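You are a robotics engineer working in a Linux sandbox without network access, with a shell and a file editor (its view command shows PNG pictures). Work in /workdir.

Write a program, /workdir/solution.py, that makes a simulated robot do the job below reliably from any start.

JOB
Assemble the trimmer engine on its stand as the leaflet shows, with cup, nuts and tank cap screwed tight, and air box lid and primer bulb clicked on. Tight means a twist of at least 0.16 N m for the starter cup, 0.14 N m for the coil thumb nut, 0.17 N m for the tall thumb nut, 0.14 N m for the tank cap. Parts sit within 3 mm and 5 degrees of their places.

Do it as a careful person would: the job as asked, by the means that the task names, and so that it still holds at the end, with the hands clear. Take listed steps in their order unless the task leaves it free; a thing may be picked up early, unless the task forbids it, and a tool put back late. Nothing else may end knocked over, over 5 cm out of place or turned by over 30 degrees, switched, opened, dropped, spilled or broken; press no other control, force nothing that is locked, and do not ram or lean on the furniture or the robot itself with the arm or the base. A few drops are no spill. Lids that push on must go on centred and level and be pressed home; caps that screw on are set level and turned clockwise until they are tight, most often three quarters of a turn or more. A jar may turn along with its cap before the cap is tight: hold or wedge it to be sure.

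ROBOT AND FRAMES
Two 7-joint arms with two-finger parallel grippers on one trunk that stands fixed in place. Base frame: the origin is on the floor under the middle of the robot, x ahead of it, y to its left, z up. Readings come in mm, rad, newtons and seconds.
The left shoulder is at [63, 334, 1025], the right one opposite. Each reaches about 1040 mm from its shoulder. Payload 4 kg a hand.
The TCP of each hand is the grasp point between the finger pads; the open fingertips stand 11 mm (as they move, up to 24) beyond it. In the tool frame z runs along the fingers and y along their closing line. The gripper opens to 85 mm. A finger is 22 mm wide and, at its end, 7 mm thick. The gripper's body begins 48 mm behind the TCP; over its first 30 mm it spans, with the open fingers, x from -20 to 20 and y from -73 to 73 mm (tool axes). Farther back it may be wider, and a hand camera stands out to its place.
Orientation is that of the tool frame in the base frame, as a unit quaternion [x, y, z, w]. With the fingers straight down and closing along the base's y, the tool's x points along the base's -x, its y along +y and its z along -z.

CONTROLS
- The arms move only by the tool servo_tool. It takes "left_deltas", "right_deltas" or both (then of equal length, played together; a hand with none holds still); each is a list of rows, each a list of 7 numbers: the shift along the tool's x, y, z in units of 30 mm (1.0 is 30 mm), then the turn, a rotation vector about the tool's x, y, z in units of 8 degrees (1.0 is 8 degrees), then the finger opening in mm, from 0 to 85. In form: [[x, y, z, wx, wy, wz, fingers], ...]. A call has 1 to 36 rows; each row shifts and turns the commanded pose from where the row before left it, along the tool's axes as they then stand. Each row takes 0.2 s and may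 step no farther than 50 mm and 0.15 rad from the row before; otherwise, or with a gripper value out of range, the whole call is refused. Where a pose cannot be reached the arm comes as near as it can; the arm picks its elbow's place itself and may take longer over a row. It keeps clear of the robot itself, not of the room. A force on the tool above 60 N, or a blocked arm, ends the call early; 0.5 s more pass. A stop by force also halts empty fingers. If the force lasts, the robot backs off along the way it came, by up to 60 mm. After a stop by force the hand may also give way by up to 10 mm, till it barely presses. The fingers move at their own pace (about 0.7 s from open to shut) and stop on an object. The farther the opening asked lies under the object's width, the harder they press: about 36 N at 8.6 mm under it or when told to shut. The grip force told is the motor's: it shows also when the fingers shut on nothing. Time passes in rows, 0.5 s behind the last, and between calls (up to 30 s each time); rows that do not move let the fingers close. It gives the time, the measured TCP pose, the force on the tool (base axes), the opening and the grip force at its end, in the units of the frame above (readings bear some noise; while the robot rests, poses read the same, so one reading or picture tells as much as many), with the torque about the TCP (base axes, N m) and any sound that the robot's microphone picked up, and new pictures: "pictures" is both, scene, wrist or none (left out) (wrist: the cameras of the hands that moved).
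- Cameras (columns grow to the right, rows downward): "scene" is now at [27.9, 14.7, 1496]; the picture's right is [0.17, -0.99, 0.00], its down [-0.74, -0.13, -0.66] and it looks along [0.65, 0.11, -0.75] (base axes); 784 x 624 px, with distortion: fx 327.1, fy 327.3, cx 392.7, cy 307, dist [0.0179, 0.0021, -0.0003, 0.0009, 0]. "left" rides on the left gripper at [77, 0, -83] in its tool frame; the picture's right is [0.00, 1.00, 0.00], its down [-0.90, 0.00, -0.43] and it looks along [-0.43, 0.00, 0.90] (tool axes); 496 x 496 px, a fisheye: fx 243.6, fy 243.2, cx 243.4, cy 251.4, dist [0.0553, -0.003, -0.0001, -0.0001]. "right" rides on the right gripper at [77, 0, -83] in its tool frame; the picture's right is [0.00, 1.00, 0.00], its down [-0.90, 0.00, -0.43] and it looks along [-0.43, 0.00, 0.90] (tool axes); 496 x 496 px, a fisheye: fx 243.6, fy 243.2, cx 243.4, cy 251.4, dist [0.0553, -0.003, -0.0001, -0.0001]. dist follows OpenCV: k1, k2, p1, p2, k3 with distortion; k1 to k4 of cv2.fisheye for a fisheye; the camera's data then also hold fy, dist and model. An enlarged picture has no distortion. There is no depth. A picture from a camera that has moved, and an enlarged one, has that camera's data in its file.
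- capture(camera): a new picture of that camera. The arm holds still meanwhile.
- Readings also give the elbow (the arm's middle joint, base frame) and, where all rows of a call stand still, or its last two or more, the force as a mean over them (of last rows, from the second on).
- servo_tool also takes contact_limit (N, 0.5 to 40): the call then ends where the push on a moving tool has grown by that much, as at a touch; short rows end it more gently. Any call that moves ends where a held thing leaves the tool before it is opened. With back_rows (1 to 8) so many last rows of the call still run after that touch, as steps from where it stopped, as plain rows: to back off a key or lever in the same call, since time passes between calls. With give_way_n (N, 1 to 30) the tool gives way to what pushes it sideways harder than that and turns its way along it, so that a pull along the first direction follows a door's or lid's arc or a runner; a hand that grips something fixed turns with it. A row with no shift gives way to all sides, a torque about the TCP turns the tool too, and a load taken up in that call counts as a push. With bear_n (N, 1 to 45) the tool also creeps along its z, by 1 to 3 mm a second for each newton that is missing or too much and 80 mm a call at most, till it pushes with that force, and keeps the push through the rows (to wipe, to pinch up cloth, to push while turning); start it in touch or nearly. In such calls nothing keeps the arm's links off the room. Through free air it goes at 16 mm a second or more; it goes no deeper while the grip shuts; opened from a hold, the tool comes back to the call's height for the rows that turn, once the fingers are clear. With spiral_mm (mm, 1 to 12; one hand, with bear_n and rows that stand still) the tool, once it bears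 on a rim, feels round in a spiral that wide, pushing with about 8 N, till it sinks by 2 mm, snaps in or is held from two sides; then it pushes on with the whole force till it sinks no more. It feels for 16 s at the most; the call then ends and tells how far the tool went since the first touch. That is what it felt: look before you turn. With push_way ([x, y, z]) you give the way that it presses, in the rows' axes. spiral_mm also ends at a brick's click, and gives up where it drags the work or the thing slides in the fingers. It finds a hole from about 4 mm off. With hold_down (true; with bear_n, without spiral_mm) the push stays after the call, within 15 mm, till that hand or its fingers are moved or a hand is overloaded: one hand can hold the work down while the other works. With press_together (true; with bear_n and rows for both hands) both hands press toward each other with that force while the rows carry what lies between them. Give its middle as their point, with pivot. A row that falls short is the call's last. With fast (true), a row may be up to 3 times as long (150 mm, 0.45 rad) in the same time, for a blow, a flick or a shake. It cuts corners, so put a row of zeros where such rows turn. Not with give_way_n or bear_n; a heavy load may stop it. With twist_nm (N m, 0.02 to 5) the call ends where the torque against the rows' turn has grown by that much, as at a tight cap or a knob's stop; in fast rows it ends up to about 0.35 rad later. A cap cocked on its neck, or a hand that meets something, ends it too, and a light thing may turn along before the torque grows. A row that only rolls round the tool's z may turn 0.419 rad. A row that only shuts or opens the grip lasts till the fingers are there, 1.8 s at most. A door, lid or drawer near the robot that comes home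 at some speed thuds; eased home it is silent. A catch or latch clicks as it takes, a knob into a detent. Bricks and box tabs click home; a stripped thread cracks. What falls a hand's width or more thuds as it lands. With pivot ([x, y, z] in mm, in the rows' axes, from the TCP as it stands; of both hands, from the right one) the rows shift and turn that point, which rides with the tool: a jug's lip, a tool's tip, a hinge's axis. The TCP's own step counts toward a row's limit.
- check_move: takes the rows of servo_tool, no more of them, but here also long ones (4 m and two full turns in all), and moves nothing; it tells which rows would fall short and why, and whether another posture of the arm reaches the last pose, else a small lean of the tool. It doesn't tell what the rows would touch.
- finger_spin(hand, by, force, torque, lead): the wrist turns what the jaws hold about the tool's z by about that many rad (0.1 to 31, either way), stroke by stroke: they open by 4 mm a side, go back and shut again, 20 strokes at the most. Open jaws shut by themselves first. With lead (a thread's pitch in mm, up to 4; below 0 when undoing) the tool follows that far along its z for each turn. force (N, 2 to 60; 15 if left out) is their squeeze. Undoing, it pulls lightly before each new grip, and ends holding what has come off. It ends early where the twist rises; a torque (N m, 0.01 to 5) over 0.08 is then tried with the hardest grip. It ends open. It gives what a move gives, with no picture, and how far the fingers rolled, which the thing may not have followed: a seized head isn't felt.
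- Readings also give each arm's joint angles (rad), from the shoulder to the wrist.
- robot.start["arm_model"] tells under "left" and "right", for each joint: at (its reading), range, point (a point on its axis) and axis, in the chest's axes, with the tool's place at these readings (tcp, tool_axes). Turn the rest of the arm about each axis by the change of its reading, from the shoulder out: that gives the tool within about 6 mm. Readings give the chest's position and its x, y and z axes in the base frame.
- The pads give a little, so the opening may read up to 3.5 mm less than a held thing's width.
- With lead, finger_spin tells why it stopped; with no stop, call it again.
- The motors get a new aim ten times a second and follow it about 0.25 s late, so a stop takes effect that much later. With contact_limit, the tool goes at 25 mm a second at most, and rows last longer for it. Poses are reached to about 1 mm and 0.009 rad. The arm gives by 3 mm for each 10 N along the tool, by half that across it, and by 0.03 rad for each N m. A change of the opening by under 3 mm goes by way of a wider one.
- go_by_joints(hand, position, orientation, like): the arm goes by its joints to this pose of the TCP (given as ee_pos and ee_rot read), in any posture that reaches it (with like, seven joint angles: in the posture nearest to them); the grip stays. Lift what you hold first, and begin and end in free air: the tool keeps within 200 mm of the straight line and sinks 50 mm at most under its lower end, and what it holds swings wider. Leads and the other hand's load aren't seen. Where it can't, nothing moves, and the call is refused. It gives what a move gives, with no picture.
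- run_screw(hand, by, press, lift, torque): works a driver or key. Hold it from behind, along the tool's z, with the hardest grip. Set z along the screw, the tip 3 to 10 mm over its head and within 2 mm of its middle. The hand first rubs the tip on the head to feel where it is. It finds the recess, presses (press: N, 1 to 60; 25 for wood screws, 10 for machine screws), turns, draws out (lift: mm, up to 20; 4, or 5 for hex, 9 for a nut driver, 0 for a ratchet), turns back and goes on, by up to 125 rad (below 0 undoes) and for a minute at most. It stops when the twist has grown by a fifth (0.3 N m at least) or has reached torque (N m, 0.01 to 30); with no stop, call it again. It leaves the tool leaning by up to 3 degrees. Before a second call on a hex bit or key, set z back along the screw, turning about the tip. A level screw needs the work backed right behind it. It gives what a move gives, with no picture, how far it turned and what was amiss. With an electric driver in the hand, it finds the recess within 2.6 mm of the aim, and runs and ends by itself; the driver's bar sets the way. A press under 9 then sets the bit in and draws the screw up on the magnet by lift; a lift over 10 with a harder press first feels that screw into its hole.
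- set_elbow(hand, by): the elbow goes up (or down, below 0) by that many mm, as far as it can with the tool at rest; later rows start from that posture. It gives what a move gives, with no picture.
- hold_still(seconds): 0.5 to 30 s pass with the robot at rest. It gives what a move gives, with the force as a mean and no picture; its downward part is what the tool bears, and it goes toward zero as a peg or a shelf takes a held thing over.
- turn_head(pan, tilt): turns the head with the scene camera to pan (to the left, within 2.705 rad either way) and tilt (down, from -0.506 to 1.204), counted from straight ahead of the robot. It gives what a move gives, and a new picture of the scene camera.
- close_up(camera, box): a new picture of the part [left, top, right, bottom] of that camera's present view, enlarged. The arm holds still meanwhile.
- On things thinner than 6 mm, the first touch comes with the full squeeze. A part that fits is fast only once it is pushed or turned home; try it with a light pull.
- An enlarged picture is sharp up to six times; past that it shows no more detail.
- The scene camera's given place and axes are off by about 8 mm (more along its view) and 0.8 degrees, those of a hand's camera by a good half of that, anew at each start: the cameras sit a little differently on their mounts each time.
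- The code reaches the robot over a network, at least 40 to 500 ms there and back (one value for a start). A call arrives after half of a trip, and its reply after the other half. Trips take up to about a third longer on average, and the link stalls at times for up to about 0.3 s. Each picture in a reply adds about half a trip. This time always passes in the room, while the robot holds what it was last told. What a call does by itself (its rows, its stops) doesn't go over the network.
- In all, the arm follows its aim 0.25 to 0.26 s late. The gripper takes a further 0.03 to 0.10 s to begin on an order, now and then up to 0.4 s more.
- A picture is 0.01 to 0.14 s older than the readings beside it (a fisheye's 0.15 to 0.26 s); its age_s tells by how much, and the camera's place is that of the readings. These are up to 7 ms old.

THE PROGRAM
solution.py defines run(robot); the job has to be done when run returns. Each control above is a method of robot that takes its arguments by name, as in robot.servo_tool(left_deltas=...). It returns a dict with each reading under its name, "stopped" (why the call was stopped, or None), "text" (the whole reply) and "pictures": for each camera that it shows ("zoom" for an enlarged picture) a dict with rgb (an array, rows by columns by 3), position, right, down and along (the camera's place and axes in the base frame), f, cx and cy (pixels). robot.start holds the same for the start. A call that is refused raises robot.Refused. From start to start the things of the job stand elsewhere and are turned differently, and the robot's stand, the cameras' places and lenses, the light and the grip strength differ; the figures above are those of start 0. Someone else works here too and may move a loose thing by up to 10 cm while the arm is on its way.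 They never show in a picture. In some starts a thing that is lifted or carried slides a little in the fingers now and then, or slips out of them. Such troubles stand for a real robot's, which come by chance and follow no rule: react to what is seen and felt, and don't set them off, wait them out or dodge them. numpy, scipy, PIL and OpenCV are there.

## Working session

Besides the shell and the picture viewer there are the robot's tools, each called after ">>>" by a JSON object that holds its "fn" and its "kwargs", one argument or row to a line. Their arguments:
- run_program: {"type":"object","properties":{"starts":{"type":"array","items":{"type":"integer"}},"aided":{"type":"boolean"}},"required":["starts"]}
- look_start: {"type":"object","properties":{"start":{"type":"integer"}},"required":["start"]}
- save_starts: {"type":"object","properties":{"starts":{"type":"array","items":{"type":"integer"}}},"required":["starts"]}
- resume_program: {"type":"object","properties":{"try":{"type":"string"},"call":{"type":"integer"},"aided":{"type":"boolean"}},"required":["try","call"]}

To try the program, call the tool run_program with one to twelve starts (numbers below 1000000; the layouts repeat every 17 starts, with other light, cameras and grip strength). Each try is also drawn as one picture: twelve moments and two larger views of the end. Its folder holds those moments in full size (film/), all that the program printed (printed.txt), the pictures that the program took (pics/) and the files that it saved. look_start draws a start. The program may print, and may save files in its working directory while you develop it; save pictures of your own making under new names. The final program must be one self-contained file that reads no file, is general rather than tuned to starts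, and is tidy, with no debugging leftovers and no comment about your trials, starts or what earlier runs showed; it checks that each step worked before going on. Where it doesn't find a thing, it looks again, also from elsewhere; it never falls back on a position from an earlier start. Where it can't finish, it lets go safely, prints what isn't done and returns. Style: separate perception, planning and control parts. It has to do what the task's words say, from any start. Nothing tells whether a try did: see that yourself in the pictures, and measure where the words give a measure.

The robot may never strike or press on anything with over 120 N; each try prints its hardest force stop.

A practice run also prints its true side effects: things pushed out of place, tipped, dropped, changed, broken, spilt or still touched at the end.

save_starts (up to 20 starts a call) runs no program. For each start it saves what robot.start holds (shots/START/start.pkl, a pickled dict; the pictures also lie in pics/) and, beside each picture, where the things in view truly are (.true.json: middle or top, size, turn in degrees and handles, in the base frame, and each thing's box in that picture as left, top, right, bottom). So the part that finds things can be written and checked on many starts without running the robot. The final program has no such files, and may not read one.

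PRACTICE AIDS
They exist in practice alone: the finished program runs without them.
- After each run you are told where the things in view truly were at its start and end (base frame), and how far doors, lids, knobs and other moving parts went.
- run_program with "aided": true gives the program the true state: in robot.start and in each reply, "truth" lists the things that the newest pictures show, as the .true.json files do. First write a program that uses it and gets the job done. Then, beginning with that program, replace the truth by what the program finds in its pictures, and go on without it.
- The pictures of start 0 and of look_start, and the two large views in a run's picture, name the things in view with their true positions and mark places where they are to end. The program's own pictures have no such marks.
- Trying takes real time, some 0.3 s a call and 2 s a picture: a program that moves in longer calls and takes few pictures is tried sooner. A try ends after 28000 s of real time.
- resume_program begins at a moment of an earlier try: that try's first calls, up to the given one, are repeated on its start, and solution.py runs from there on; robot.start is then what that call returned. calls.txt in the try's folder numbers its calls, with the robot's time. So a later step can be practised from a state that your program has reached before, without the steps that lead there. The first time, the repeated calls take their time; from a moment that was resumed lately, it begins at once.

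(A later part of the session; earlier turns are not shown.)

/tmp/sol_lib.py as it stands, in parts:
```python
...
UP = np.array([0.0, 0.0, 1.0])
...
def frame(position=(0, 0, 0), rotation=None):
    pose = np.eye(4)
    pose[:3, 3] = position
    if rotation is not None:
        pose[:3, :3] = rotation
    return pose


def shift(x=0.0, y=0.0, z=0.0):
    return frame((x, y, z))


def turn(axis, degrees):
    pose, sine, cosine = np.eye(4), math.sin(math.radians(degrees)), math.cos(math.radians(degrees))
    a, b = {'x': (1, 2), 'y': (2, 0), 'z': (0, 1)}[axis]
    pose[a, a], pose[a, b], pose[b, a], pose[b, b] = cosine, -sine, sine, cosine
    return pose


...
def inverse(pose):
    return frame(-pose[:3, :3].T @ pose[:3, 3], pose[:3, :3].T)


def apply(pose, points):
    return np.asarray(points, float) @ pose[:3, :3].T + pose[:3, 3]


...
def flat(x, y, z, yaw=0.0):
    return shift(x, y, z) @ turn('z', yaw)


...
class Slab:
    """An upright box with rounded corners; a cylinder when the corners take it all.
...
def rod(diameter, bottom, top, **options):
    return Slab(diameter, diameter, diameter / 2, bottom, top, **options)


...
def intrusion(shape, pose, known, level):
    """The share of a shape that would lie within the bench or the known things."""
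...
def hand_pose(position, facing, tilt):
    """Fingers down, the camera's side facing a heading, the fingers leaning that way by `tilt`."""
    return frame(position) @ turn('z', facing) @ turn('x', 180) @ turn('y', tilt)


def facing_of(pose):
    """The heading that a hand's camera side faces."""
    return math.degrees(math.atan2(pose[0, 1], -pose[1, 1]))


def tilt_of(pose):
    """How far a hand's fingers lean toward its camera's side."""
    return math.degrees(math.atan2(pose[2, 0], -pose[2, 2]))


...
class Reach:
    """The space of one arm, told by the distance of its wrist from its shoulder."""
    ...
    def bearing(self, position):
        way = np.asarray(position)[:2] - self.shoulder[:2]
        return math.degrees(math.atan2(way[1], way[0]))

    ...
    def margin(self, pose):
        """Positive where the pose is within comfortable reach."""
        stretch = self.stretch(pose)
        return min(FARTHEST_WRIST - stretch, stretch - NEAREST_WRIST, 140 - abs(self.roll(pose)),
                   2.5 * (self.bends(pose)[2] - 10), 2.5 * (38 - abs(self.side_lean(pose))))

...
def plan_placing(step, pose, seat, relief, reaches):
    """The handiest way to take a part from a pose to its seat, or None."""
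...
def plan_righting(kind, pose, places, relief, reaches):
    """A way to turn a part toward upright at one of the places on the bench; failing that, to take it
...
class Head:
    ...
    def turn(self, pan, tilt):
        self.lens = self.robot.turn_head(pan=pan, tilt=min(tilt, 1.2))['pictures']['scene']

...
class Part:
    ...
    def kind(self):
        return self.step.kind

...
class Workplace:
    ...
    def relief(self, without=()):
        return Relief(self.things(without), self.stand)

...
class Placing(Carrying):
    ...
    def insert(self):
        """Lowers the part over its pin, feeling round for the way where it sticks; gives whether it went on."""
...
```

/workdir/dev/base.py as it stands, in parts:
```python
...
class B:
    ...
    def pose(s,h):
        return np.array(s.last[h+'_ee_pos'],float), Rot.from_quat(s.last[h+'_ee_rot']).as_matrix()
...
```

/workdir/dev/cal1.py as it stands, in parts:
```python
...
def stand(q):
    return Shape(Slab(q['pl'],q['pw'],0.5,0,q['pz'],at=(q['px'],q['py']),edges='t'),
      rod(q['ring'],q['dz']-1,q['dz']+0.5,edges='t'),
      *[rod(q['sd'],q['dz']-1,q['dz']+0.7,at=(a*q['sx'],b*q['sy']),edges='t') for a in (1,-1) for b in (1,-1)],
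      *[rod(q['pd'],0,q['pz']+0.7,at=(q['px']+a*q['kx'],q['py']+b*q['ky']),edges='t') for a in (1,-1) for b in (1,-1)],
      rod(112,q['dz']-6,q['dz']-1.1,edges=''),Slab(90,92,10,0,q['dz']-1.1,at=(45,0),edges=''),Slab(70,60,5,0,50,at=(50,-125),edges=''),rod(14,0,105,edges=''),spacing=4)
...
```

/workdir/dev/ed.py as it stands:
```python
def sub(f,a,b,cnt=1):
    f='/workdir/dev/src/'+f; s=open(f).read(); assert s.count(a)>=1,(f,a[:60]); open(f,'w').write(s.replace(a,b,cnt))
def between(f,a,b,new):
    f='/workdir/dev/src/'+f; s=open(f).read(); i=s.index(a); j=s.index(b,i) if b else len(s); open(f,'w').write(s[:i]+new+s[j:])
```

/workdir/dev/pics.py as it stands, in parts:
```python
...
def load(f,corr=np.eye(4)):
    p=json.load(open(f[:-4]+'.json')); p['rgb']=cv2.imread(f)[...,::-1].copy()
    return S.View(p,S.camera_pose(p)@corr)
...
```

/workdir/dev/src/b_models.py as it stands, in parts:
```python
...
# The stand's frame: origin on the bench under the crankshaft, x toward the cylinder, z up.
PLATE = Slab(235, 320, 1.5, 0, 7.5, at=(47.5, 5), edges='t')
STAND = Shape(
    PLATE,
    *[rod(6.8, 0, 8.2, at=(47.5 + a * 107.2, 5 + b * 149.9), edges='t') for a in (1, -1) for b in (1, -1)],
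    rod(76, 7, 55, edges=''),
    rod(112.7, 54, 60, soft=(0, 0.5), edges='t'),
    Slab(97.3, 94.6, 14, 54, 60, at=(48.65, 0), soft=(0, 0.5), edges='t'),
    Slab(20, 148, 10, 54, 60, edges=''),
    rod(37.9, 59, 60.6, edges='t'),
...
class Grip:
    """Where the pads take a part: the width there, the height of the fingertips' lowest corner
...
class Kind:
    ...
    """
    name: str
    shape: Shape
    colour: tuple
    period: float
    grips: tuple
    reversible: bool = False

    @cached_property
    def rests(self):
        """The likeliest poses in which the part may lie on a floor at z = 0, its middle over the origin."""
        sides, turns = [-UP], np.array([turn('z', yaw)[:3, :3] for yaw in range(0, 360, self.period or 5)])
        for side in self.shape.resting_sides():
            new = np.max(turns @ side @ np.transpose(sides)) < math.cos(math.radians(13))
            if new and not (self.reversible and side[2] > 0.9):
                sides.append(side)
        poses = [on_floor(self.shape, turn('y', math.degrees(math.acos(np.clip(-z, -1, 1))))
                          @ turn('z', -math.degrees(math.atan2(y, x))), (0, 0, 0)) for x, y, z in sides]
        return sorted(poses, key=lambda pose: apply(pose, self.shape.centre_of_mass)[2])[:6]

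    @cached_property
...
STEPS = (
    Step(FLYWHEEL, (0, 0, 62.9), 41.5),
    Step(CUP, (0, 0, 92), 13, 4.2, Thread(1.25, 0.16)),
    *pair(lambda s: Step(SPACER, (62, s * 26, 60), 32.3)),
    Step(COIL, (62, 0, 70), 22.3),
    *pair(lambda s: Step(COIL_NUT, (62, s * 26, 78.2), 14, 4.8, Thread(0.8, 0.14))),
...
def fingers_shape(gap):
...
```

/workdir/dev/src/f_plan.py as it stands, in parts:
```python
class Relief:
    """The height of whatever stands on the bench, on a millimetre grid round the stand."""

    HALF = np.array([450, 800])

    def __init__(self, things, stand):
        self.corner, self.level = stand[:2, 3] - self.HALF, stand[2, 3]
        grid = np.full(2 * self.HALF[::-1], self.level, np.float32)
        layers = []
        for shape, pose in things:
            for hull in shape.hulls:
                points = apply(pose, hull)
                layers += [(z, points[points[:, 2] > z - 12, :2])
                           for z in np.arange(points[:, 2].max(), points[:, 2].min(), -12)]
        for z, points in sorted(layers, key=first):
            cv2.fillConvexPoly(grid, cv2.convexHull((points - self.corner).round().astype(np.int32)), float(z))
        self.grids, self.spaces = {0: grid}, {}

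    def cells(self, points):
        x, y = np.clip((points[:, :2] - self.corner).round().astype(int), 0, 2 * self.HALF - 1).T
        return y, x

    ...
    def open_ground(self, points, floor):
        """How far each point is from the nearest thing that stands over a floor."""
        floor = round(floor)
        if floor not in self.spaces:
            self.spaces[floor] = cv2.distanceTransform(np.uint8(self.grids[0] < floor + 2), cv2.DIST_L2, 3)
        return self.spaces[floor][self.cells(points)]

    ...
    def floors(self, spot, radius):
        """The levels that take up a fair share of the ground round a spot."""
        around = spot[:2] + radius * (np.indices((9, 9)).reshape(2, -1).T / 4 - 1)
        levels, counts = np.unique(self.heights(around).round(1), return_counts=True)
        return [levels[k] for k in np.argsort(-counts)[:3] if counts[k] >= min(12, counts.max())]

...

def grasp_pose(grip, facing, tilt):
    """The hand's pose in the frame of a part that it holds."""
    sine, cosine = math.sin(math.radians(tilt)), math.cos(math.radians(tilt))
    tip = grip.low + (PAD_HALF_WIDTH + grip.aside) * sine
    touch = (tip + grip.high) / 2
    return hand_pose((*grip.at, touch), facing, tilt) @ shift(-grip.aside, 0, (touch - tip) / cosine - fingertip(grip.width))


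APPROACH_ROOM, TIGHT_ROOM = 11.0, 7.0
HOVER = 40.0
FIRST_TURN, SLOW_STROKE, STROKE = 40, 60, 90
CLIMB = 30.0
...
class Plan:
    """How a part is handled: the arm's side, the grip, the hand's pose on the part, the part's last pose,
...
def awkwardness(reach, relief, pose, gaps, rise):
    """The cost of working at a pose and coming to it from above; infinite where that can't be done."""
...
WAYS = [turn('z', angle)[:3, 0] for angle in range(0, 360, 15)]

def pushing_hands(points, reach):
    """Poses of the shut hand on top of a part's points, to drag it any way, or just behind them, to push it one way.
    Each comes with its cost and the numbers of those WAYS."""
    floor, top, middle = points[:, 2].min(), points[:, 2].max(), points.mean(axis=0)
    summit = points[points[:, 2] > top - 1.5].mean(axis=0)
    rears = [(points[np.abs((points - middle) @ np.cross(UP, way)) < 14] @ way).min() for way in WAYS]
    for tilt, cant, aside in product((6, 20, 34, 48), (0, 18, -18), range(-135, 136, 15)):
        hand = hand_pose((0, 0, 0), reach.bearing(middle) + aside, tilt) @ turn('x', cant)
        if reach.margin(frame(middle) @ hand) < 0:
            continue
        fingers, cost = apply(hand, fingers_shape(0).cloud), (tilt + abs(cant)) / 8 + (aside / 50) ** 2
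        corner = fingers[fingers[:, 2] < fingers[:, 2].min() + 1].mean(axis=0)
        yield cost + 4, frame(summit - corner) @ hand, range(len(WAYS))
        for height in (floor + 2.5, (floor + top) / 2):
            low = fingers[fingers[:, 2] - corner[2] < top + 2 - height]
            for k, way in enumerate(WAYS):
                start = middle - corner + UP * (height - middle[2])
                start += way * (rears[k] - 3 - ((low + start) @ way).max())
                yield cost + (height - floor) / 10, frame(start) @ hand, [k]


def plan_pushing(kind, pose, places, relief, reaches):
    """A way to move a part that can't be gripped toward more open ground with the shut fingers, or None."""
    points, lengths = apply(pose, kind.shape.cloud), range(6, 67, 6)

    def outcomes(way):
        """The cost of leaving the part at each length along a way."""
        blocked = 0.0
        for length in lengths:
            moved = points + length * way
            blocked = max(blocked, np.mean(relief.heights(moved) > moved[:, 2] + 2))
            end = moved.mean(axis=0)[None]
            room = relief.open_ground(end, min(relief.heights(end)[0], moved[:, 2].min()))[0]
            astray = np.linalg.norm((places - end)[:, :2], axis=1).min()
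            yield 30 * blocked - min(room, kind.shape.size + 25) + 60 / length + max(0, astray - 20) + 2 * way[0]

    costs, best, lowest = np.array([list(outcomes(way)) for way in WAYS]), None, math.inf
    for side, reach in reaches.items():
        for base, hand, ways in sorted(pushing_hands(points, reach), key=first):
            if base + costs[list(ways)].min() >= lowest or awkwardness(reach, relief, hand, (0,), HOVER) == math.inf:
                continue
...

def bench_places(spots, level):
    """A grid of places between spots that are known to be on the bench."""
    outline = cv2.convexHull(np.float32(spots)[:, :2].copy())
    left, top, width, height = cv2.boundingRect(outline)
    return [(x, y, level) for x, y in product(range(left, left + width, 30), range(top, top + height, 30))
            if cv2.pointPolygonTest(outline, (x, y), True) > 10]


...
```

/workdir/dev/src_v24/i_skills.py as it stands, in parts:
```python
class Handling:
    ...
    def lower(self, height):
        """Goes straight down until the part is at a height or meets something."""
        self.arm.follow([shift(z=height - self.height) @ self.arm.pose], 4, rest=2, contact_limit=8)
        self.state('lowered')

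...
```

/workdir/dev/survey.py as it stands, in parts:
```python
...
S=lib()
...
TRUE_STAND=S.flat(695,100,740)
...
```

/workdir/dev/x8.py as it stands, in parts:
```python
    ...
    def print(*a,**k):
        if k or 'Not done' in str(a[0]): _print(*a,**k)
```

```bash
cd /workdir/dev && cat > /tmp/e6.py <<'E'
import sys; sys.path.insert(0,'/workdir/dev')
from ed import *
sub('f_plan.py','''    """The height of whatever stands on the bench, on a millimetre grid round the stand."""
''','''    """The height of whatever stands on the bench, on a millimetre grid round the stand.
    What begins only above a ceiling is left out."""
''')
sub('f_plan.py',"""    def __init__(self, things, stand):
        self.corner, self.level = stand[:2, 3] - self.HALF, stand[2, 3]
""","""    def __init__(self, things, stand, ceiling=math.inf):
        self.things, self.stand, self.corner, self.level = things, stand, stand[:2, 3] - self.HALF, stand[2, 3]
""")
sub('f_plan.py',"""                points = apply(pose, hull)
                layers += [(z, points[points[:, 2] > z - 12, :2])
                           for z in np.arange(points[:, 2].max(), points[:, 2].min(), -12)]
""","""                points = apply(pose, hull)
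                top, bottom = points[:, 2].max(), points[:, 2].min()
                layers += [(z, points[points[:, 2] > z - 12, :2]) for z in np.arange(top, bottom, -12) if bottom < ceiling]
""")
sub('f_plan.py',"""    def cells(self, points):""","""    @cached_property
    def undercut(self):
        return Undercut(self.things, self.stand)

    def cells(self, points):""")
sub('f_plan.py',"""        around = spot[:2] + radius * (np.indices((9, 9)).reshape(2, -1).T / 4 - 1)
""","""        around = spot + radius * (np.indices((9, 9, 1)).reshape(3, -1).T / 4 - (1, 1, 0))
""")
sub('f_plan.py',"""def grasp_pose(grip, facing, tilt):""",'''class Undercut(Relief):
    """A relief in which the space under the crankcase's deck is free."""

    def __init__(self, things, stand):
        super().__init__(things, stand)
        self.cellar = Relief(things, stand, self.level + DECK - 1)

    def heights(self, points, margin=0):
        under = points[:, 2] < self.level + DECK - margin
        return np.where(under, self.cellar.heights(points, margin), super().heights(points, margin))


def way_out(hand):
    """The direction in which the fingers leave a part: upward, or backward if they lean much."""
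    return UP if hand[2, 2] < -0.86 else -hand[:3, 2]


def grasp_pose(grip, facing, tilt):''')
sub('b_models.py',"""PLATE = Slab(235, 320, 1.5, 0, 7.5, at=(47.5, 5), edges='t')
""","""PLATE = Slab(235, 320, 1.5, 0, 7.5, at=(47.5, 5), edges='t')
DECK = 54.0
""")
sub('b_models.py',"rod(112.7, 54, 60,","rod(112.7, DECK, 60,")
sub('b_models.py',"Slab(97.3, 94.6, 14, 54, 60,","Slab(97.3, 94.6, 14, DECK, 60,")
sub('b_models.py',"Slab(20, 148, 10, 54, 60,","Slab(20, 148, 10, DECK, 60,")
between('f_plan.py','def pushing_hands(points, reach):','def bench_places(','''def pushing_hands(points, reach):
    """Poses of the shut hand on top of a part's points, to drag it any way, or just behind them, to push it one way.
    Each comes with its cost and the numbers of those WAYS."""
    floor, top, middle = points[:, 2].min(), points[:, 2].max(), points.mean(axis=0)
    summit = points[points[:, 2] > top - 1.5].mean(axis=0)
    rears = [(points[np.abs((points - middle) @ np.cross(UP, way)) < 14] @ way).min() for way in WAYS]
    for tilt, cant, aside in product((6, 20, 32, 44, 56), (0, 18, -18), range(-135, 136, 15)):
        hand = hand_pose((0, 0, 0), reach.bearing(middle) + aside, tilt) @ turn('x', cant)
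        if reach.margin(frame(middle) @ hand) < 0:
            continue
        fingers, cost = apply(hand, fingers_shape(0).cloud), (tilt + abs(cant)) / 8 + (aside / 50) ** 2
        corner = fingers[fingers[:, 2] < fingers[:, 2].min() + 1].mean(axis=0)
        yield cost + 4, frame(summit - corner) @ hand, range(len(WAYS))
        for height in (floor + 2.5, (floor + top) / 2):
            low = fingers[fingers[:, 2] - corner[2] < top + 2 - height]
            for k, way in enumerate(WAYS):
                start, across = middle - corner + UP * (height - middle[2]), np.cross(UP, way)
                start += way * (rears[k] - 3 - ((low + start) @ way).max())
                for off in (0, 5, -5):
                    yield cost + (height - floor) / 10 + abs(off), frame(start + off * across) @ hand, [k]


def plan_pushing(kind, pose, places, relief, reaches):
    """A way to move a part that can't be gripped toward more open ground with the shut fingers, or None."""
    points, lengths, under = apply(pose, kind.shape.cloud), range(6, 67, 6), relief.undercut

    def outcomes(way):
        """The cost of leaving the part at each length along a way. One that may topple is best pushed toward its foot."""
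        blocked, toppling = 0.0, kind.shape.size / 4 * (way @ pose[:3, 2])
        for length in lengths:
            moved = points + length * way
            blocked = max(blocked, np.mean(under.heights(moved) > moved[:, 2] + 2))
            end = moved.mean(axis=0)[None]
            room = relief.open_ground(end, min(under.heights(end)[0], moved[:, 2].min()))[0]
            astray = max(0, np.linalg.norm((places - end)[:, :2], axis=1).min() - 20)
            yield 30 * blocked - min(room, kind.shape.size + 25) + 60 / length + astray + 2 * way[0] + toppling

    def blocked(reach, hand):
        return (awkwardness(reach, under, hand, (0,), 0)
                + awkwardness(reach, relief, frame(LEAD * way_out(hand)) @ hand, (0,), 0) == math.inf)

    costs, best, lowest = np.array([list(outcomes(way)) for way in WAYS]), None, math.inf
    for side, reach in reaches.items():
        for base, hand, ways in sorted(pushing_hands(points, reach), key=first):
            if base + costs[list(ways)].min() >= lowest or blocked(reach, hand):
                continue
            for k in ways:
                for n, length in enumerate(lengths):
                    way = frame(length * WAYS[k])
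                    if base + costs[k, n:].min() >= lowest or blocked(reach, way @ hand):
                        break
                    if base + costs[k, n] < lowest:
                        best, lowest = Plan(side, Grip(0), inverse(pose) @ hand, way @ pose, 0), base + costs[k, n]
    return best


''')
sub('f_plan.py',"HOVER = 40.0\n","HOVER, LEAD = 40.0, 35.0\n")
E
python3 /tmp/e6.py; cat fits.py; for s in 39 41 43; do ls ../runs/031_start$s/fit*.pkl | sed 's/.*fit//;s/.pkl//' | tr '\n' ' '; echo; done
```

```text
from survey import *
import os
SH={n:v for n,v in vars(S).items() if isinstance(v,S.Shape)}; SH.update({k.name:k.shape for k in KINDS})
TN={'flywheel':'finned flywheel','air filter':'pleated filter'}
def unpack(e): return S.View(e,e['pose'],[(S.fingers_shape(g),p) for g,p in e['screens']])
def case(f):
    d=pickle.load(open(f,'rb')); d['views']=[unpack(v) for v in d['views']]; d['known']=[(SH[n],p) for n,p in d['known']]
    d['kind']=NAMES[d['kind']]; d['stand']=d['known'][0][1]
    t=[x for x in d['truth'] or [] if NAMES.get(x['name']) is d['kind']]
    t=[x for x in t if all(np.linalg.norm(S.apply(p,s.middle)-x['centre'])>6 for s,p in d['known'] if s is d['kind'].shape)]
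    d['true']=min(t,key=lambda x:np.linalg.norm(x['centre']-d['spot']),default=None)
    return d
if __name__=='__main__':
    fs=sorted(glob.glob('runs/030_start*/fit*.pkl')); print(len(fs))
    d=case(fs[0]); print(d['true'])
    import collections
    c=collections.defaultdict(list)
    for f in fs:
        d=case(f); t=d['true']; k=d['kind']
        near=None if t is None else np.linalg.norm(t['centre']-d['spot'])<k.shape.size+15
        if near is not False: c[k.name].append('%s/%s:%s/%s'%(f[14:16],f[-8:-4].lstrip('0'),'?' if t is None else t.get('tilt'),'-' if d['pose'] is None else round(S.lean(d['pose']))))
    for k,v in c.items(): print(k,' '.join(v))
0063 0084 0125 0203 0210 0232 0254 0269 0292 0313 0335 0361 0383 0425 0431 0437 0443 0493 0499 0505 0520 0526 0532 0584 0599 0605 0611 0617 0668 0674 0704 0744 0750 0793 0799 0827 0854 0881 0908 0935 0962 1006 1047 
0064 0085 0091 0132 0175 0181 0187 0207 0238 0244 0261 0284 0310 0335 0375 0381 0404 0446 0452 0478 0484 0490 0518 0559 0599 0640 0666 0710 0752 0794 0836 0860 0903 0929 
0072 0113 0155 0180 0204 0248 0254 0270 0286 0302 0318 0334 0354 0372 0390 0437 0455 0497 0519 0538 0544 0567 0573 0602 0642 0648 0672 0714 0720 0748 0773 0798 0840 0862 0888 0910 0955 0961 0976 0991 1006 1051 1066 1113 1119 1125 1131 
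```

```bash
cd /workdir/dev && cat > t5.py <<'E'
from survey import *
import time,sys
from multiprocessing import Pool
lay=pickle.load(open('layouts.pkl','rb'))
R={'left':S.Reach((60,330,1025)),'right':S.Reach((60,-330,1025))}
i=int(sys.argv[1]); kind=S.STEPS[i].kind
lf,P=lay[3]; places=[S.apply(p,x.kind.shape.middle*(1,1,0)) for p,x in zip(P,S.STEPS)]
P=[TRUE_STAND@S.shift(*x.seat) if j<i else p for j,(x,p) in enumerate(zip(S.STEPS,P))]
things=[(S.STAND,TRUE_STAND),(S.LEAFLET,lf)]+[(x.kind.shape,p) for j,(x,p) in enumerate(zip(S.STEPS,P)) if j!=i]
rel=S.Relief(things,TRUE_STAND); bp=S.bench_places([*places,*S.apply(TRUE_STAND,S.STAND.hulls[0])],740)
def job(a):
    x,y,r,yaw=a; pose=S.flat(x,y,747.5,yaw)@kind.rests[r]; s=''; t0=time.time()
    if S.intrusion(kind.shape,pose,things,740)>0: return '%s inside'%(a,)
    for n in range(5):
        if S.plan_placing(S.STEPS[i],pose,TRUE_STAND@S.shift(*S.STEPS[i].seat),rel,R): s+='PLACE'; break
        if S.plan_righting(kind,pose,bp,rel,R): s+='CARRY'; break
        p=S.plan_pushing(kind,pose,bp,rel,R)
        if p is None: s+='NONE'; break
        h=pose@p.grasp
        s+='%s t%d f%d %s>%s '%(p.side[0],S.tilt_of(h),S.facing_of(h),'top' if S.apply(h,S.fingers_shape(0).skin)[:,2].min()>S.apply(pose,kind.shape.skin)[:,2].max()-1.5 else 'side',S.apply(p.goal,kind.shape.middle)[:2].round().astype(int)); pose=p.goal
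    return '%s %.0fs %s'%(a,time.time()-t0,s)
jobs=eval(sys.argv[2])
with Pool(2) as p:
    for l in p.imap(job,jobs): print(l,flush=True)
E
time timeout 570 python3 t5.py 3 "[(690,55,0,0),(645,98,1,0),(645,98,1,90),(814,57,0,0),(803,62,0,0),(655,125,0,0),(690,146,1,30),(720,140,0,0),(735,65,0,0),(745,100,0,0),(775,100,0,0),(803,140,0,0),(780,62,1,0),(720,45,0,0),(722,165,0,0),(790,20,0,0),(720,5,0,0),(665,62,1,0),(845,80,0,0),(735,197,0,0)]"
```

```text
(690, 55, 0, 0) 148s l t45 f38 side>[694  59] NONE
(645, 98, 1, 0) 59s r t44 f-8 side>[645  32] CARRY
(645, 98, 1, 90) 252s r t44 f-8 side>[651  88] r t32 f-9 side>[655  83] r t32 f4 side>[660  80] r t33 f9 side>[666  79] l t32 f37 side>[670  83] 
(814, 57, 0, 0) 66s r t33 f36 side>[810  61] r t20 f3 side>[807  66] NONE
(803, 62, 0, 0) 45s r t33 f37 side>[800  67] NONE
(655, 125, 0, 0) 190s l t33 f-43 side>[655 119] r t44 f-7 side>[658 114] l t33 f-44 side>[663 111] NONE
(690, 146, 1, 30) inside
(720, 140, 0, 0) 41s NONE
(735, 65, 0, 0) 40s NONE
(745, 100, 0, 0) 38s NONE
(775, 100, 0, 0) 27s NONE
(803, 140, 0, 0) 41s l t20 f-20 side>[799 136] NONE
(780, 62, 1, 0) 26s NONE
(720, 45, 0, 0) 48s NONE
real	9m30.012s
user	0m0.789s
sys	0m0.061s
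```

```bash
cd /workdir/dev && cat > /tmp/e7.py <<'E'
import sys; sys.path.insert(0,'/workdir/dev')
from ed import *
between('f_plan.py',"WAYS = [turn('z'",'def bench_places(','''WAYS = np.array([turn('z', angle)[:3, 0] for angle in range(0, 360, 15)])
LENGTHS = np.arange(0, 67, 6)


def push_outcomes(kind, pose, places, relief):
    """The costs of leaving a part at each of the LENGTHS along each of the WAYS: the more open the ground there,
    the lower. A part that may topple is best pushed toward its foot."""
    points, costs, enough = apply(pose, kind.shape.cloud), np.full((len(WAYS), len(LENGTHS)), math.inf), kind.shape.size + 25

    def room(moved):
        return min(relief.open_ground(moved.mean(axis=0)[None], max(relief.level, moved[:, 2].min()))[0], enough)

    for k, way in enumerate(WAYS):
        blocked = 0.0
        for n, length in enumerate(LENGTHS):
            moved = points + length * way
            blocked = max(blocked, np.mean(relief.undercut.heights(moved) > moved[:, 2] + 2))
            if length and room(moved) >= min(room(points) + 4, enough):
                astray = max(0, np.linalg.norm((places - moved.mean(axis=0))[:, :2], axis=1).min() - 20)
                costs[k, n] = (60 * blocked - room(moved) + 60 / length + astray + 2 * way[0]
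                               + kind.shape.size / 4 * (way @ pose[:3, 2]))
    return costs


def push_starts(points, fingers):
    """Where shut fingers may begin: on top of a part's points, to drag it, or just behind them, to push it.
    Gives rows of cost and shift of the fingers, one for each of the WAYS and each manner."""
    floor, top, bottom = points[:, 2].min(), points[:, 2].max(), fingers[:, 2].min()
    on_top = points[points[:, 2] > top - 1.5].mean(axis=0) - fingers[fingers[:, 2] < bottom + 1].mean(axis=0)
    manners, across = [np.tile(np.r_[4, on_top], (len(WAYS), 1))], np.cross(UP, WAYS)
    ahead = np.abs((points - points.mean(axis=0)) @ across.T) < 14
    rears = np.where(ahead, points @ WAYS.T, math.inf).min(axis=0)
    for height, off in product((floor + 2.5, (floor + top) / 2), (0, 5, -5, 9, -9)):
        low = fingers[fingers[:, 2] < bottom + top - height]
        along = rears - 3 - (low @ WAYS.T).max(axis=0)
        aside = across @ (points.mean(axis=0) - low.mean(axis=0)) + off
        starts = WAYS * along[:, None] + across * aside[:, None] + UP * (height - bottom)
        manners.append(np.c_[np.full(len(WAYS), (height - floor) / 10 + abs(off)), starts])
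    return np.vstack(manners)


def plan_pushing(kind, pose, places, relief, reaches):
    """A way to move a part that can't be gripped toward more open ground with the shut fingers, or None."""
    points, outcomes = apply(pose, kind.shape.cloud), push_outcomes(kind, pose, places, relief)
    leans = sorted(((tilt + abs(cant)) / 8 + (aside / 50) ** 2, tilt, cant, aside)
                   for tilt, cant, aside in product(range(6, 60, 5), (0, 14, -14, 28, -28), range(-135, 136, 15)))

    def workable(reach, hand):
        return (awkwardness(reach, relief.undercut, hand, (0,), 0)
                + awkwardness(reach, relief, frame(LEAD * way_out(hand)) @ hand, (0,), 0) < math.inf)

    best, lowest = None, math.inf
    for (base, tilt, cant, aside), (side, reach) in product(leans, reaches.items()):
        hand = hand_pose((0, 0, 0), reach.bearing(pose[:3, 3]) + aside, tilt) @ turn('x', cant)
        if base + outcomes.min() >= lowest or reach.margin(frame(points.mean(axis=0)) @ hand) < 0:
            continue
        fingers = apply(hand, fingers_shape(0).cloud)
        starts = push_starts(points, fingers)
        ways = np.arange(len(starts)) % len(WAYS)
        costs, going = base + starts[:, :1] + outcomes[ways], np.arange(len(starts))
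        for n, length in enumerate(LENGTHS):
            going = going[costs[going, n:].min(axis=1) < lowest]
            moved = (starts[going, None, 1:] + length * WAYS[ways[going], None] + fingers[::3]).reshape(-1, 3)
            going = going[(relief.undercut.heights(moved, 1) < moved[:, 2] - 0.5).reshape(-1, len(fingers[::3])).all(axis=1)]
            for row in going[costs[going, n] < lowest]:
                start, way = frame(starts[row, 1:]) @ hand, frame(length * WAYS[ways[row]])
                if costs[row, n] < lowest and workable(reach, way @ start) and workable(reach, start):
                    best, lowest = Plan(side, Grip(0), inverse(pose) @ start, way @ pose, 0), costs[row, n]
    return best


''')
E
python3 /tmp/e7.py; time timeout 570 python3 t5.py 3 "[(690,55,0,0),(645,98,1,0),(645,98,1,90),(814,57,0,0),(803,62,0,0),(655,125,0,0),(690,148,0,30),(720,140,0,0),(735,65,0,0),(803,140,0,0),(780,62,1,0),(720,45,0,0),(722,165,0,0),(790,20,0,0),(720,5,0,0),(665,62,1,0),(845,80,0,0),(735,197,0,0)]"
```

```text
(690, 55, 0, 0) 13s NONE
(645, 98, 1, 0) 13s r t35 f6 side>[628 162] CARRY
(645, 98, 1, 90) 13s r t30 f-9 side>[628  34] CARRY
(814, 57, 0, 0) 16s r t28 f25 side>[804  51] NONE
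(803, 62, 0, 0) 8s NONE
(655, 125, 0, 0) 12s r t36 f-22 side>[625  73] PLACE
(690, 148, 0, 30) inside
(720, 140, 0, 0) 9s NONE
(735, 65, 0, 0) 9s NONE
(803, 140, 0, 0) 8s NONE
(780, 62, 1, 0) 7s NONE
(720, 45, 0, 0) 10s NONE
(722, 165, 0, 0) 7s NONE
(790, 20, 0, 0) 9s NONE
(720, 5, 0, 0) 12s NONE
(665, 62, 1, 0) 16s l t40 f35 side>[618 109] CARRY
(845, 80, 0, 0) 12s NONE
(735, 197, 0, 0) 8s l t26 f-47 side>[801 197] PLACE
real	1m34.248s
user	2m56.211s
sys	0m5.305s
```

```bash
cd /workdir/dev && cat src/g_arm.py; cat harness.py; cat x8.py
```

```text
# ======================================================================
# Control: moving the arms and taking pictures
# ======================================================================

class Trouble(Exception):
    """Something did not work; the step may be tried again."""


def camera_pose(picture):
    axes = np.array([picture['right'], picture['down'], picture['along']], float).T
    return frame(picture['position'], Rotation.from_matrix(axes).as_matrix())


def lens_pixels(lens, points):
    """Pixels of points, given in the camera's frame, in its full picture."""
    radius = np.maximum(np.hypot(points[:, 0], points[:, 1]), 1e-6)
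    if lens.get('model') == 'fisheye':
        angle = np.arctan2(radius, points[:, 2])
        bent = angle * (1 + lens['dist'][0] * angle ** 2 + lens['dist'][1] * angle ** 4)
    else:
        slope = radius / np.maximum(points[:, 2], 1e-3)
        bent = slope * (1 + lens['dist'][0] * slope ** 2)
    return (lens['cx'], lens['cy']) + lens['f'] * points[:, :2] * (bent / radius)[:, None]


def enlarge(robot, camera, lens, target, radius):
    """An enlarged picture of a ball round a target that is given in the camera's frame."""
    size = np.array(lens['rgb'].shape[1::-1])
    middle = lens_pixels(lens, target[None])[0]
    half = max(lens['f'] * math.atan2(radius, np.linalg.norm(target)), size[1] / 12) * size / size[1]
    half = np.minimum(half, size / 2)
    middle = np.clip(middle, half, size - half)
    return robot.close_up(camera=camera, box=[int(v) for v in (*(middle - half), *(middle + half))])['pictures']['zoom']


class Head:
    """The scene camera."""

    def __init__(self, robot):
        self.robot, self.lens = robot, robot.start['pictures']['scene']
        self.correction = np.eye(4)

    def turn(self, pan, tilt):
        self.lens = self.robot.turn_head(pan=pan, tilt=min(tilt, 1.2))['pictures']['scene']

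    def face(self, target):
        way = np.asarray(target) - self.lens['position']
        self.turn(math.atan2(way[1], way[0]), math.atan2(-way[2], math.hypot(way[0], way[1])))

    def look_ahead(self):
        return self.look(apply(camera_pose(self.lens), (0, 0, 1000)), 530)

    def look(self, target, radius):
        local = apply(inverse(camera_pose(self.lens) @ self.correction), target)
        picture = enlarge(self.robot, 'scene', self.lens, local, radius)
        return View(picture, camera_pose(picture) @ self.correction)


class Arm:
    """One arm with its gripper and its camera."""

    def __init__(self, robot, side):
        self.robot, self.side, self.clicks = robot, side, 0
        self.read(robot.start)
        joints = robot.start['arm_model'][side]['point']
        self.reach = Reach(np.add(robot.start['chest position'], (*joints[0][:2], joints[1][2])))
        self.lens = robot.start['pictures'][side]
        self.lens_offset = frame((self.pose @ CAMERA_MOUNT)[:3, 3] - self.lens['position'])
        self.mount = CAMERA_MOUNT
        self.opening = WIDEST

    def read(self, reply):
        side = self.side
        self.reply = reply
        self.pose = frame(reply[f'{side}_ee_pos'], Rotation.from_quat(reply[f'{side}_ee_rot']).as_matrix())
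        self.gap = reply[f'{side}_finger_gap']
        self.joints = np.array(reply[f'{side}_joint angles'], float)
        self.force = np.array(reply.get(f'{side}_mean force', reply[f'{side}_wrist_force']), float)
        self.moment = np.array(reply[f'{side}_moment'], float)
        self.clicks += any(word in reply.get('text', '').partition('heard:')[2] for word in ('snap', 'click'))

    @property
    def position(self):
        return self.pose[:3, 3]

    def rows(self, poses, stride=45.0):
        """Rows of servo_tool that lead through poses from where the hand is."""
        rows, here = [], self.pose
        for pose in poses:
            way = untwist(inverse(here) @ pose)
            count = math.ceil(max(np.linalg.norm(way[:3]) / stride, np.linalg.norm(way[3:]) / 8, 1e-6))
            for k in range(count):
                back = Rotation.from_rotvec(-np.radians(way[3:]) * k / count)
                rows.append([*(back.apply(way[:3]) / count / 30), *(way[3:] / count / 8), self.opening])
            here = pose
        return [[float(value) for value in row] for row in rows]

    def still(self, count):
        return [[0.0] * 6 + [float(self.opening)]] * count

    def play(self, rows, **options):
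        """Runs rows; gives why they were stopped, or None."""
        for begin in range(0, len(rows), 36):
            self.read(self.robot.servo_tool(**{f'{self.side}_deltas': rows[begin:begin + 36]},
                                            pictures='none', **options))
            if self.reply['stopped']:
                break
        return self.reply['stopped']

    def follow(self, poses, stride=45.0, rest=4, **options):
        return self.play(self.rows(poses, stride) + self.still(rest), **options)

    def home_in(self, pose, within=0.6, tries=3):
        """Goes to a nearby pose and corrects the small error with which moves end."""
        for _ in range(tries):
            miss = untwist(inverse(pose) @ self.pose)
            if np.linalg.norm((self.position - pose[:3, 3])[:2]) < within and np.abs(miss).max() < 1.5:
                break
            self.follow([pose if np.abs(miss[3:]).max() > 0.7 else frame(pose[:3, 3], self.pose[:3, :3])], 12, rest=3)

    def down(self):
        """The way down in the tool's axes."""
        return (-self.pose[2, :3]).tolist()

    def set_opening(self, opening):
        self.opening = float(np.clip(opening, 0, WIDEST))
        self.play(self.still(3))

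    def swing_to(self, pose):
        """Goes to a pose by the joints, into the plain posture with the elbow up."""
        sign = -1 if self.side == 'left' else 1
        shoulder, elbow, wrist = self.reach.bends(pose)
        like = (sign * self.reach.bearing(pose[:3, 3]), shoulder, 0, elbow, 0, wrist, sign * self.reach.roll(pose))
        try:
            self.read(self.robot.go_by_joints(
                hand=self.side, position=pose[:3, 3].tolist(),
                orientation=Rotation.from_matrix(pose[:3, :3]).as_quat().tolist(), like=np.radians(like).tolist()))
        except self.robot.Refused:
            self.follow([self.reach.eased(between) for between in self.reach.between(self.pose, pose)])

    @property
    def contorted(self):
        """Whether the shoulder or the wrist has flipped toward its stops."""
        return self.joints[[1, 5]].min() < 0 or np.abs(self.joints[[0, 2, 4]]).max() > 2.0

    def raise_elbow(self):
        if abs(self.reach.swivel(self.pose, np.array(self.reply[f'{self.side}_elbow']))) > 20:
            self.read(self.robot.set_elbow(hand=self.side, by=300))

    def look(self, target, radius):
        """An enlarged view of a ball round a target; it also brings the hand's pose up to date."""
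        local = apply(inverse(self.pose @ self.mount), target)
        picture = enlarge(self.robot, self.side, self.lens, local, radius)
        self.pose = self.lens_offset @ camera_pose(picture) @ inverse(CAMERA_MOUNT)
        return View(picture, self.pose @ self.mount, [(fingers_shape(round(self.gap)), self.pose)])


# ---- dev harness ----
import pickle, copyreg, traceback, time as _time
np.set_printoptions(suppress=True, precision=2, linewidth=200)
def fmt(a):
    if isinstance(a,(float,np.floating)): return '%.2f'%a
    if isinstance(a,np.ndarray): return '['+' '.join('%.2f'%v if abs(v)<1 else '%.1f'%v for v in a.ravel())+']'
    return str(a)
def note(*a):
    line='%d: '%Spy.count+' '.join(fmt(x) for x in a)
    open('notes.txt','a').write(line+'\n')
class Spy:
    count=0; robot=None; pics=0; truth=None
    def __getattr__(self,name):
        if name.startswith('__'): raise AttributeError(name)
        f=getattr(Spy.robot,name)
        if not callable(f) or isinstance(f,type): return f
        def call(**k):
            r=f(**k); Spy.count+=1
            if r.get('truth'): Spy.truth=r['truth']
            brief={a:(('%d rows'%len(b)) if a.endswith('deltas') else b) for a,b in k.items() if a not in('pictures',)}
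            open('calls.log','a').write('#%d %s %s\n%s\n'%(Spy.count,name,brief,r.get('text','')))
            return r
        return call
def _ids():
    g=globals(); d={id(v):k for k,v in g.items() if (isinstance(v,type) and v.__module__==Spy.__module__) or isinstance(v,(Kind,Shape))}
    d.update({id(s):'STEPS[%d]'%i for i,s in enumerate(STEPS)}); d.update({id(s.kind.shape):'STEPS[%d].kind.shape'%i for i,s in enumerate(STEPS)}); return d
def save_state(name,obj):
    ids=_ids()
    class P(pickle.Pickler):
        def persistent_id(self,o): return 'Spy()' if isinstance(o,Spy) else None
        def reducer_override(self,o):
            if id(o) in ids: return (eval,('__import__("builtins")._G.get(%r) or eval(%r,__import__("builtins")._G)'%(ids[id(o)],ids[id(o)]),))
            return NotImplemented
    with open(f'state_{name}.pkl','wb') as f: P(f).dump((Spy.count,obj))
    note('== state',name,'call',Spy.count)
def load_state(run,name):
    import glob,builtins
    builtins._G=globals()
    d=glob.glob(f'/workdir/runs/{run}')[0]
    class U(pickle.Unpickler):
        def persistent_load(self,p): return Spy()
    Spy.count,obj=U(open(f'{d}/state_{name}.pkl','rb')).load(); return obj
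_look=Arm.look
def _logged_look(self,target,radius):
    v=_look(self,target,radius)
    pickle.dump(dict(rgb=v.rgb,f=v.focal,cx=v.centre[0],cy=v.centre[1],pose=v.pose,tool=self.pose,gap=self.gap),open('v%03d.pkl'%Spy.count,'wb'))
    return v
Arm.look=_logged_look
def tail(arm):
    t=arm.reply['text'].split('head pan, tilt')[-1].split('\n',1)
    return t[1][:200].replace('the commanded pose now lies on the row','').replace('\n',' | ') if len(t)>1 else ''
def state(h,name):
    note(name,'at',untwist(inverse(h.plan.goal)@h.carried),'F',h.arm.force,'M',h.arm.moment,h.arm.gap,tail(h.arm))
_names={id(v):k for k,v in list(globals().items()) if isinstance(v,Shape)}
_names.update({id(s.kind.shape):s.kind.name for s in STEPS})
def _pack(v):
    return dict(rgb=v.rgb,f=v.focal,cx=v.centre[0],cy=v.centre[1],pose=v.pose,screens=[(round(2*(sh.slabs[0].pose[1,3]-3.5)),p) for sh,p in v.screens])
def _truth():
    t=Spy.truth
    return t.get('things',t) if isinstance(t,dict) else t
def dump(tag,views,known,**k):
    t=_truth()
    if t and 'kind' in k:
        key=k['kind'].split()[-1]
        note('   truth',[(np.round(x['centre']).astype(int).tolist(),x.get('tilt')) for x in t if x['name'].split()[-1]==key and (key!='nut' or x['name']==k['kind'])])
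    pickle.dump(dict(views=[_pack(v) for v in views],known=[(_names[id(s)],p) for s,p in known],truth=t,**k),open('%s%04d.pkl'%(tag,Spy.count),'wb'))
_likely=likely_spots
def likely_spots(views,kind,relief,known,fixtures):
    t0=_time.time(); r=_likely(views,kind,relief,known,fixtures)
    note('spots',np.round(r),'%.0fs'%(_time.time()-t0)); dump('wide',views,known,kind=kind.name); return r
_complete=complete
def complete(place,part):
    try:
        if _complete(place,part): return True
        note('GAVE UP',part.kind.name)
    except Exception:
        note('CRASH',traceback.format_exc())
        for arm in place.arms.values():
            arm.set_opening(arm.gap+10); arm.follow([shift(z=50)@arm.pose])
    part.done=True
    return True
def resume(robot,run,name):
    Spy.robot=robot
    place=load_state(run,name)
    for arm in place.arms.values(): arm.read(robot.start)
    return place
_run=run
def run(robot):
    Spy.robot=robot
    _run(Spy())
import os,re,resource
FULL=(18,24)
_start=int(re.findall(r'start(\d+)',os.getcwd()+' start0')[0]); _rng=np.random.default_rng(_start)
if _start not in FULL:
    _armed=[False]; _crashes=[]
    _carry=Carrying.carry
    def _dropping_carry(self,pose):
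        if not (_armed[0] and isinstance(self,Placing)): return _carry(self,pose)
        _armed[0]=False; arm=self.arm; pl=self.place; load=apply(self.hold,self.shape.cloud); rel=pl.relief()
        line=carrying_line(arm.reach,rel,arm.pose,pose@inverse(self.hold),load,pl.places)
        path=plan_path(arm.reach,rel,line,np.vstack([HAND_BODY.cloud,fingers_shape(round(arm.gap)).cloud,load]))
        n=min(len(path),int(_rng.integers(6,13)) if _rng.random()<0.65 else int(len(path)*(0.3+0.7*_rng.random()))); rows=arm.rows(path[:n+3],48)
        for r in rows[-3:]: r[6]=min(85.,self.width+14)
        arm.play(rows)
        note('DROP',self.part.kind.name,'%d/%d'%(n,len(path)),(path[min(n,len(path)-1)]@self.hold)[:3,3].round())
        arm.play(arm.still(4))
        raise Trouble('dropped')
    Carrying.carry=_dropping_carry
    def _skip(self): self.part.fast=True; self.part.pose=self.plan.goal
    Screwing.work=Pressing.work=_skip
    _find=Workplace.find_again
    def _logged_find(self,part):
        t0=_time.time(); note('FIND',part.kind.name); _find(self,part)
        note('FOUND',apply(part.pose,part.kind.shape.middle).round(),round(lean(part.pose)),'%.0fs'%(_time.time()-t0))
    Workplace.find_again=_logged_find
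    NEEDS={1:[0],4:[2,3],5:[4],6:[4],9:[8],12:[10,11],13:[12],15:[14],16:[15],17:[15]}
    def _now(place): return max(a.reply['time_s'] for a in place.arms.values())
    def assemble(place):
        place.get_ready(); ok={}
        for k,part in enumerate(place.parts):
            ok[k]=False
            if _now(place)>2300: break
            if not all(ok[j] for j in NEEDS.get(k,[])): continue
            _armed[0]=True; t0=_now(place); _limit[0]=t0+600
            try: ok[k]=_complete(place,part)
            except Exception as e:
                note('GAVE UP',part.kind.name,e if isinstance(e,(Trouble,TimeoutError)) else traceback.format_exc())
                if not isinstance(e,(Trouble,TimeoutError)):
                    _crashes.append(1)
                    if len(_crashes)>1: return
                for arm in place.arms.values():
                    arm.set_opening(arm.gap+10); arm.follow([shift(z=50)@arm.pose])
            _limit[0]=1e9
            note('RESULT',k,part.kind.name,ok[k],round(_now(place)-t0),'s','rss',resource.getrusage(0).ru_maxrss//1024); part.done=True
            print(k,'ok' if ok[k] else 'FAILED',end='; ')
            with suppress(Trouble): place.remember(place.survey())
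    _limit=[1e9]; _lr=Workplace.look_round
    def _limited(self,*a):
        if _now(self)>_limit[0]: raise TimeoutError('too long')
        return _lr(self,*a)
    Workplace.look_round=_limited
    _print=print
    def print(*a,**k):
        if k or 'Not done' in str(a[0]): _print(*a,**k)
```

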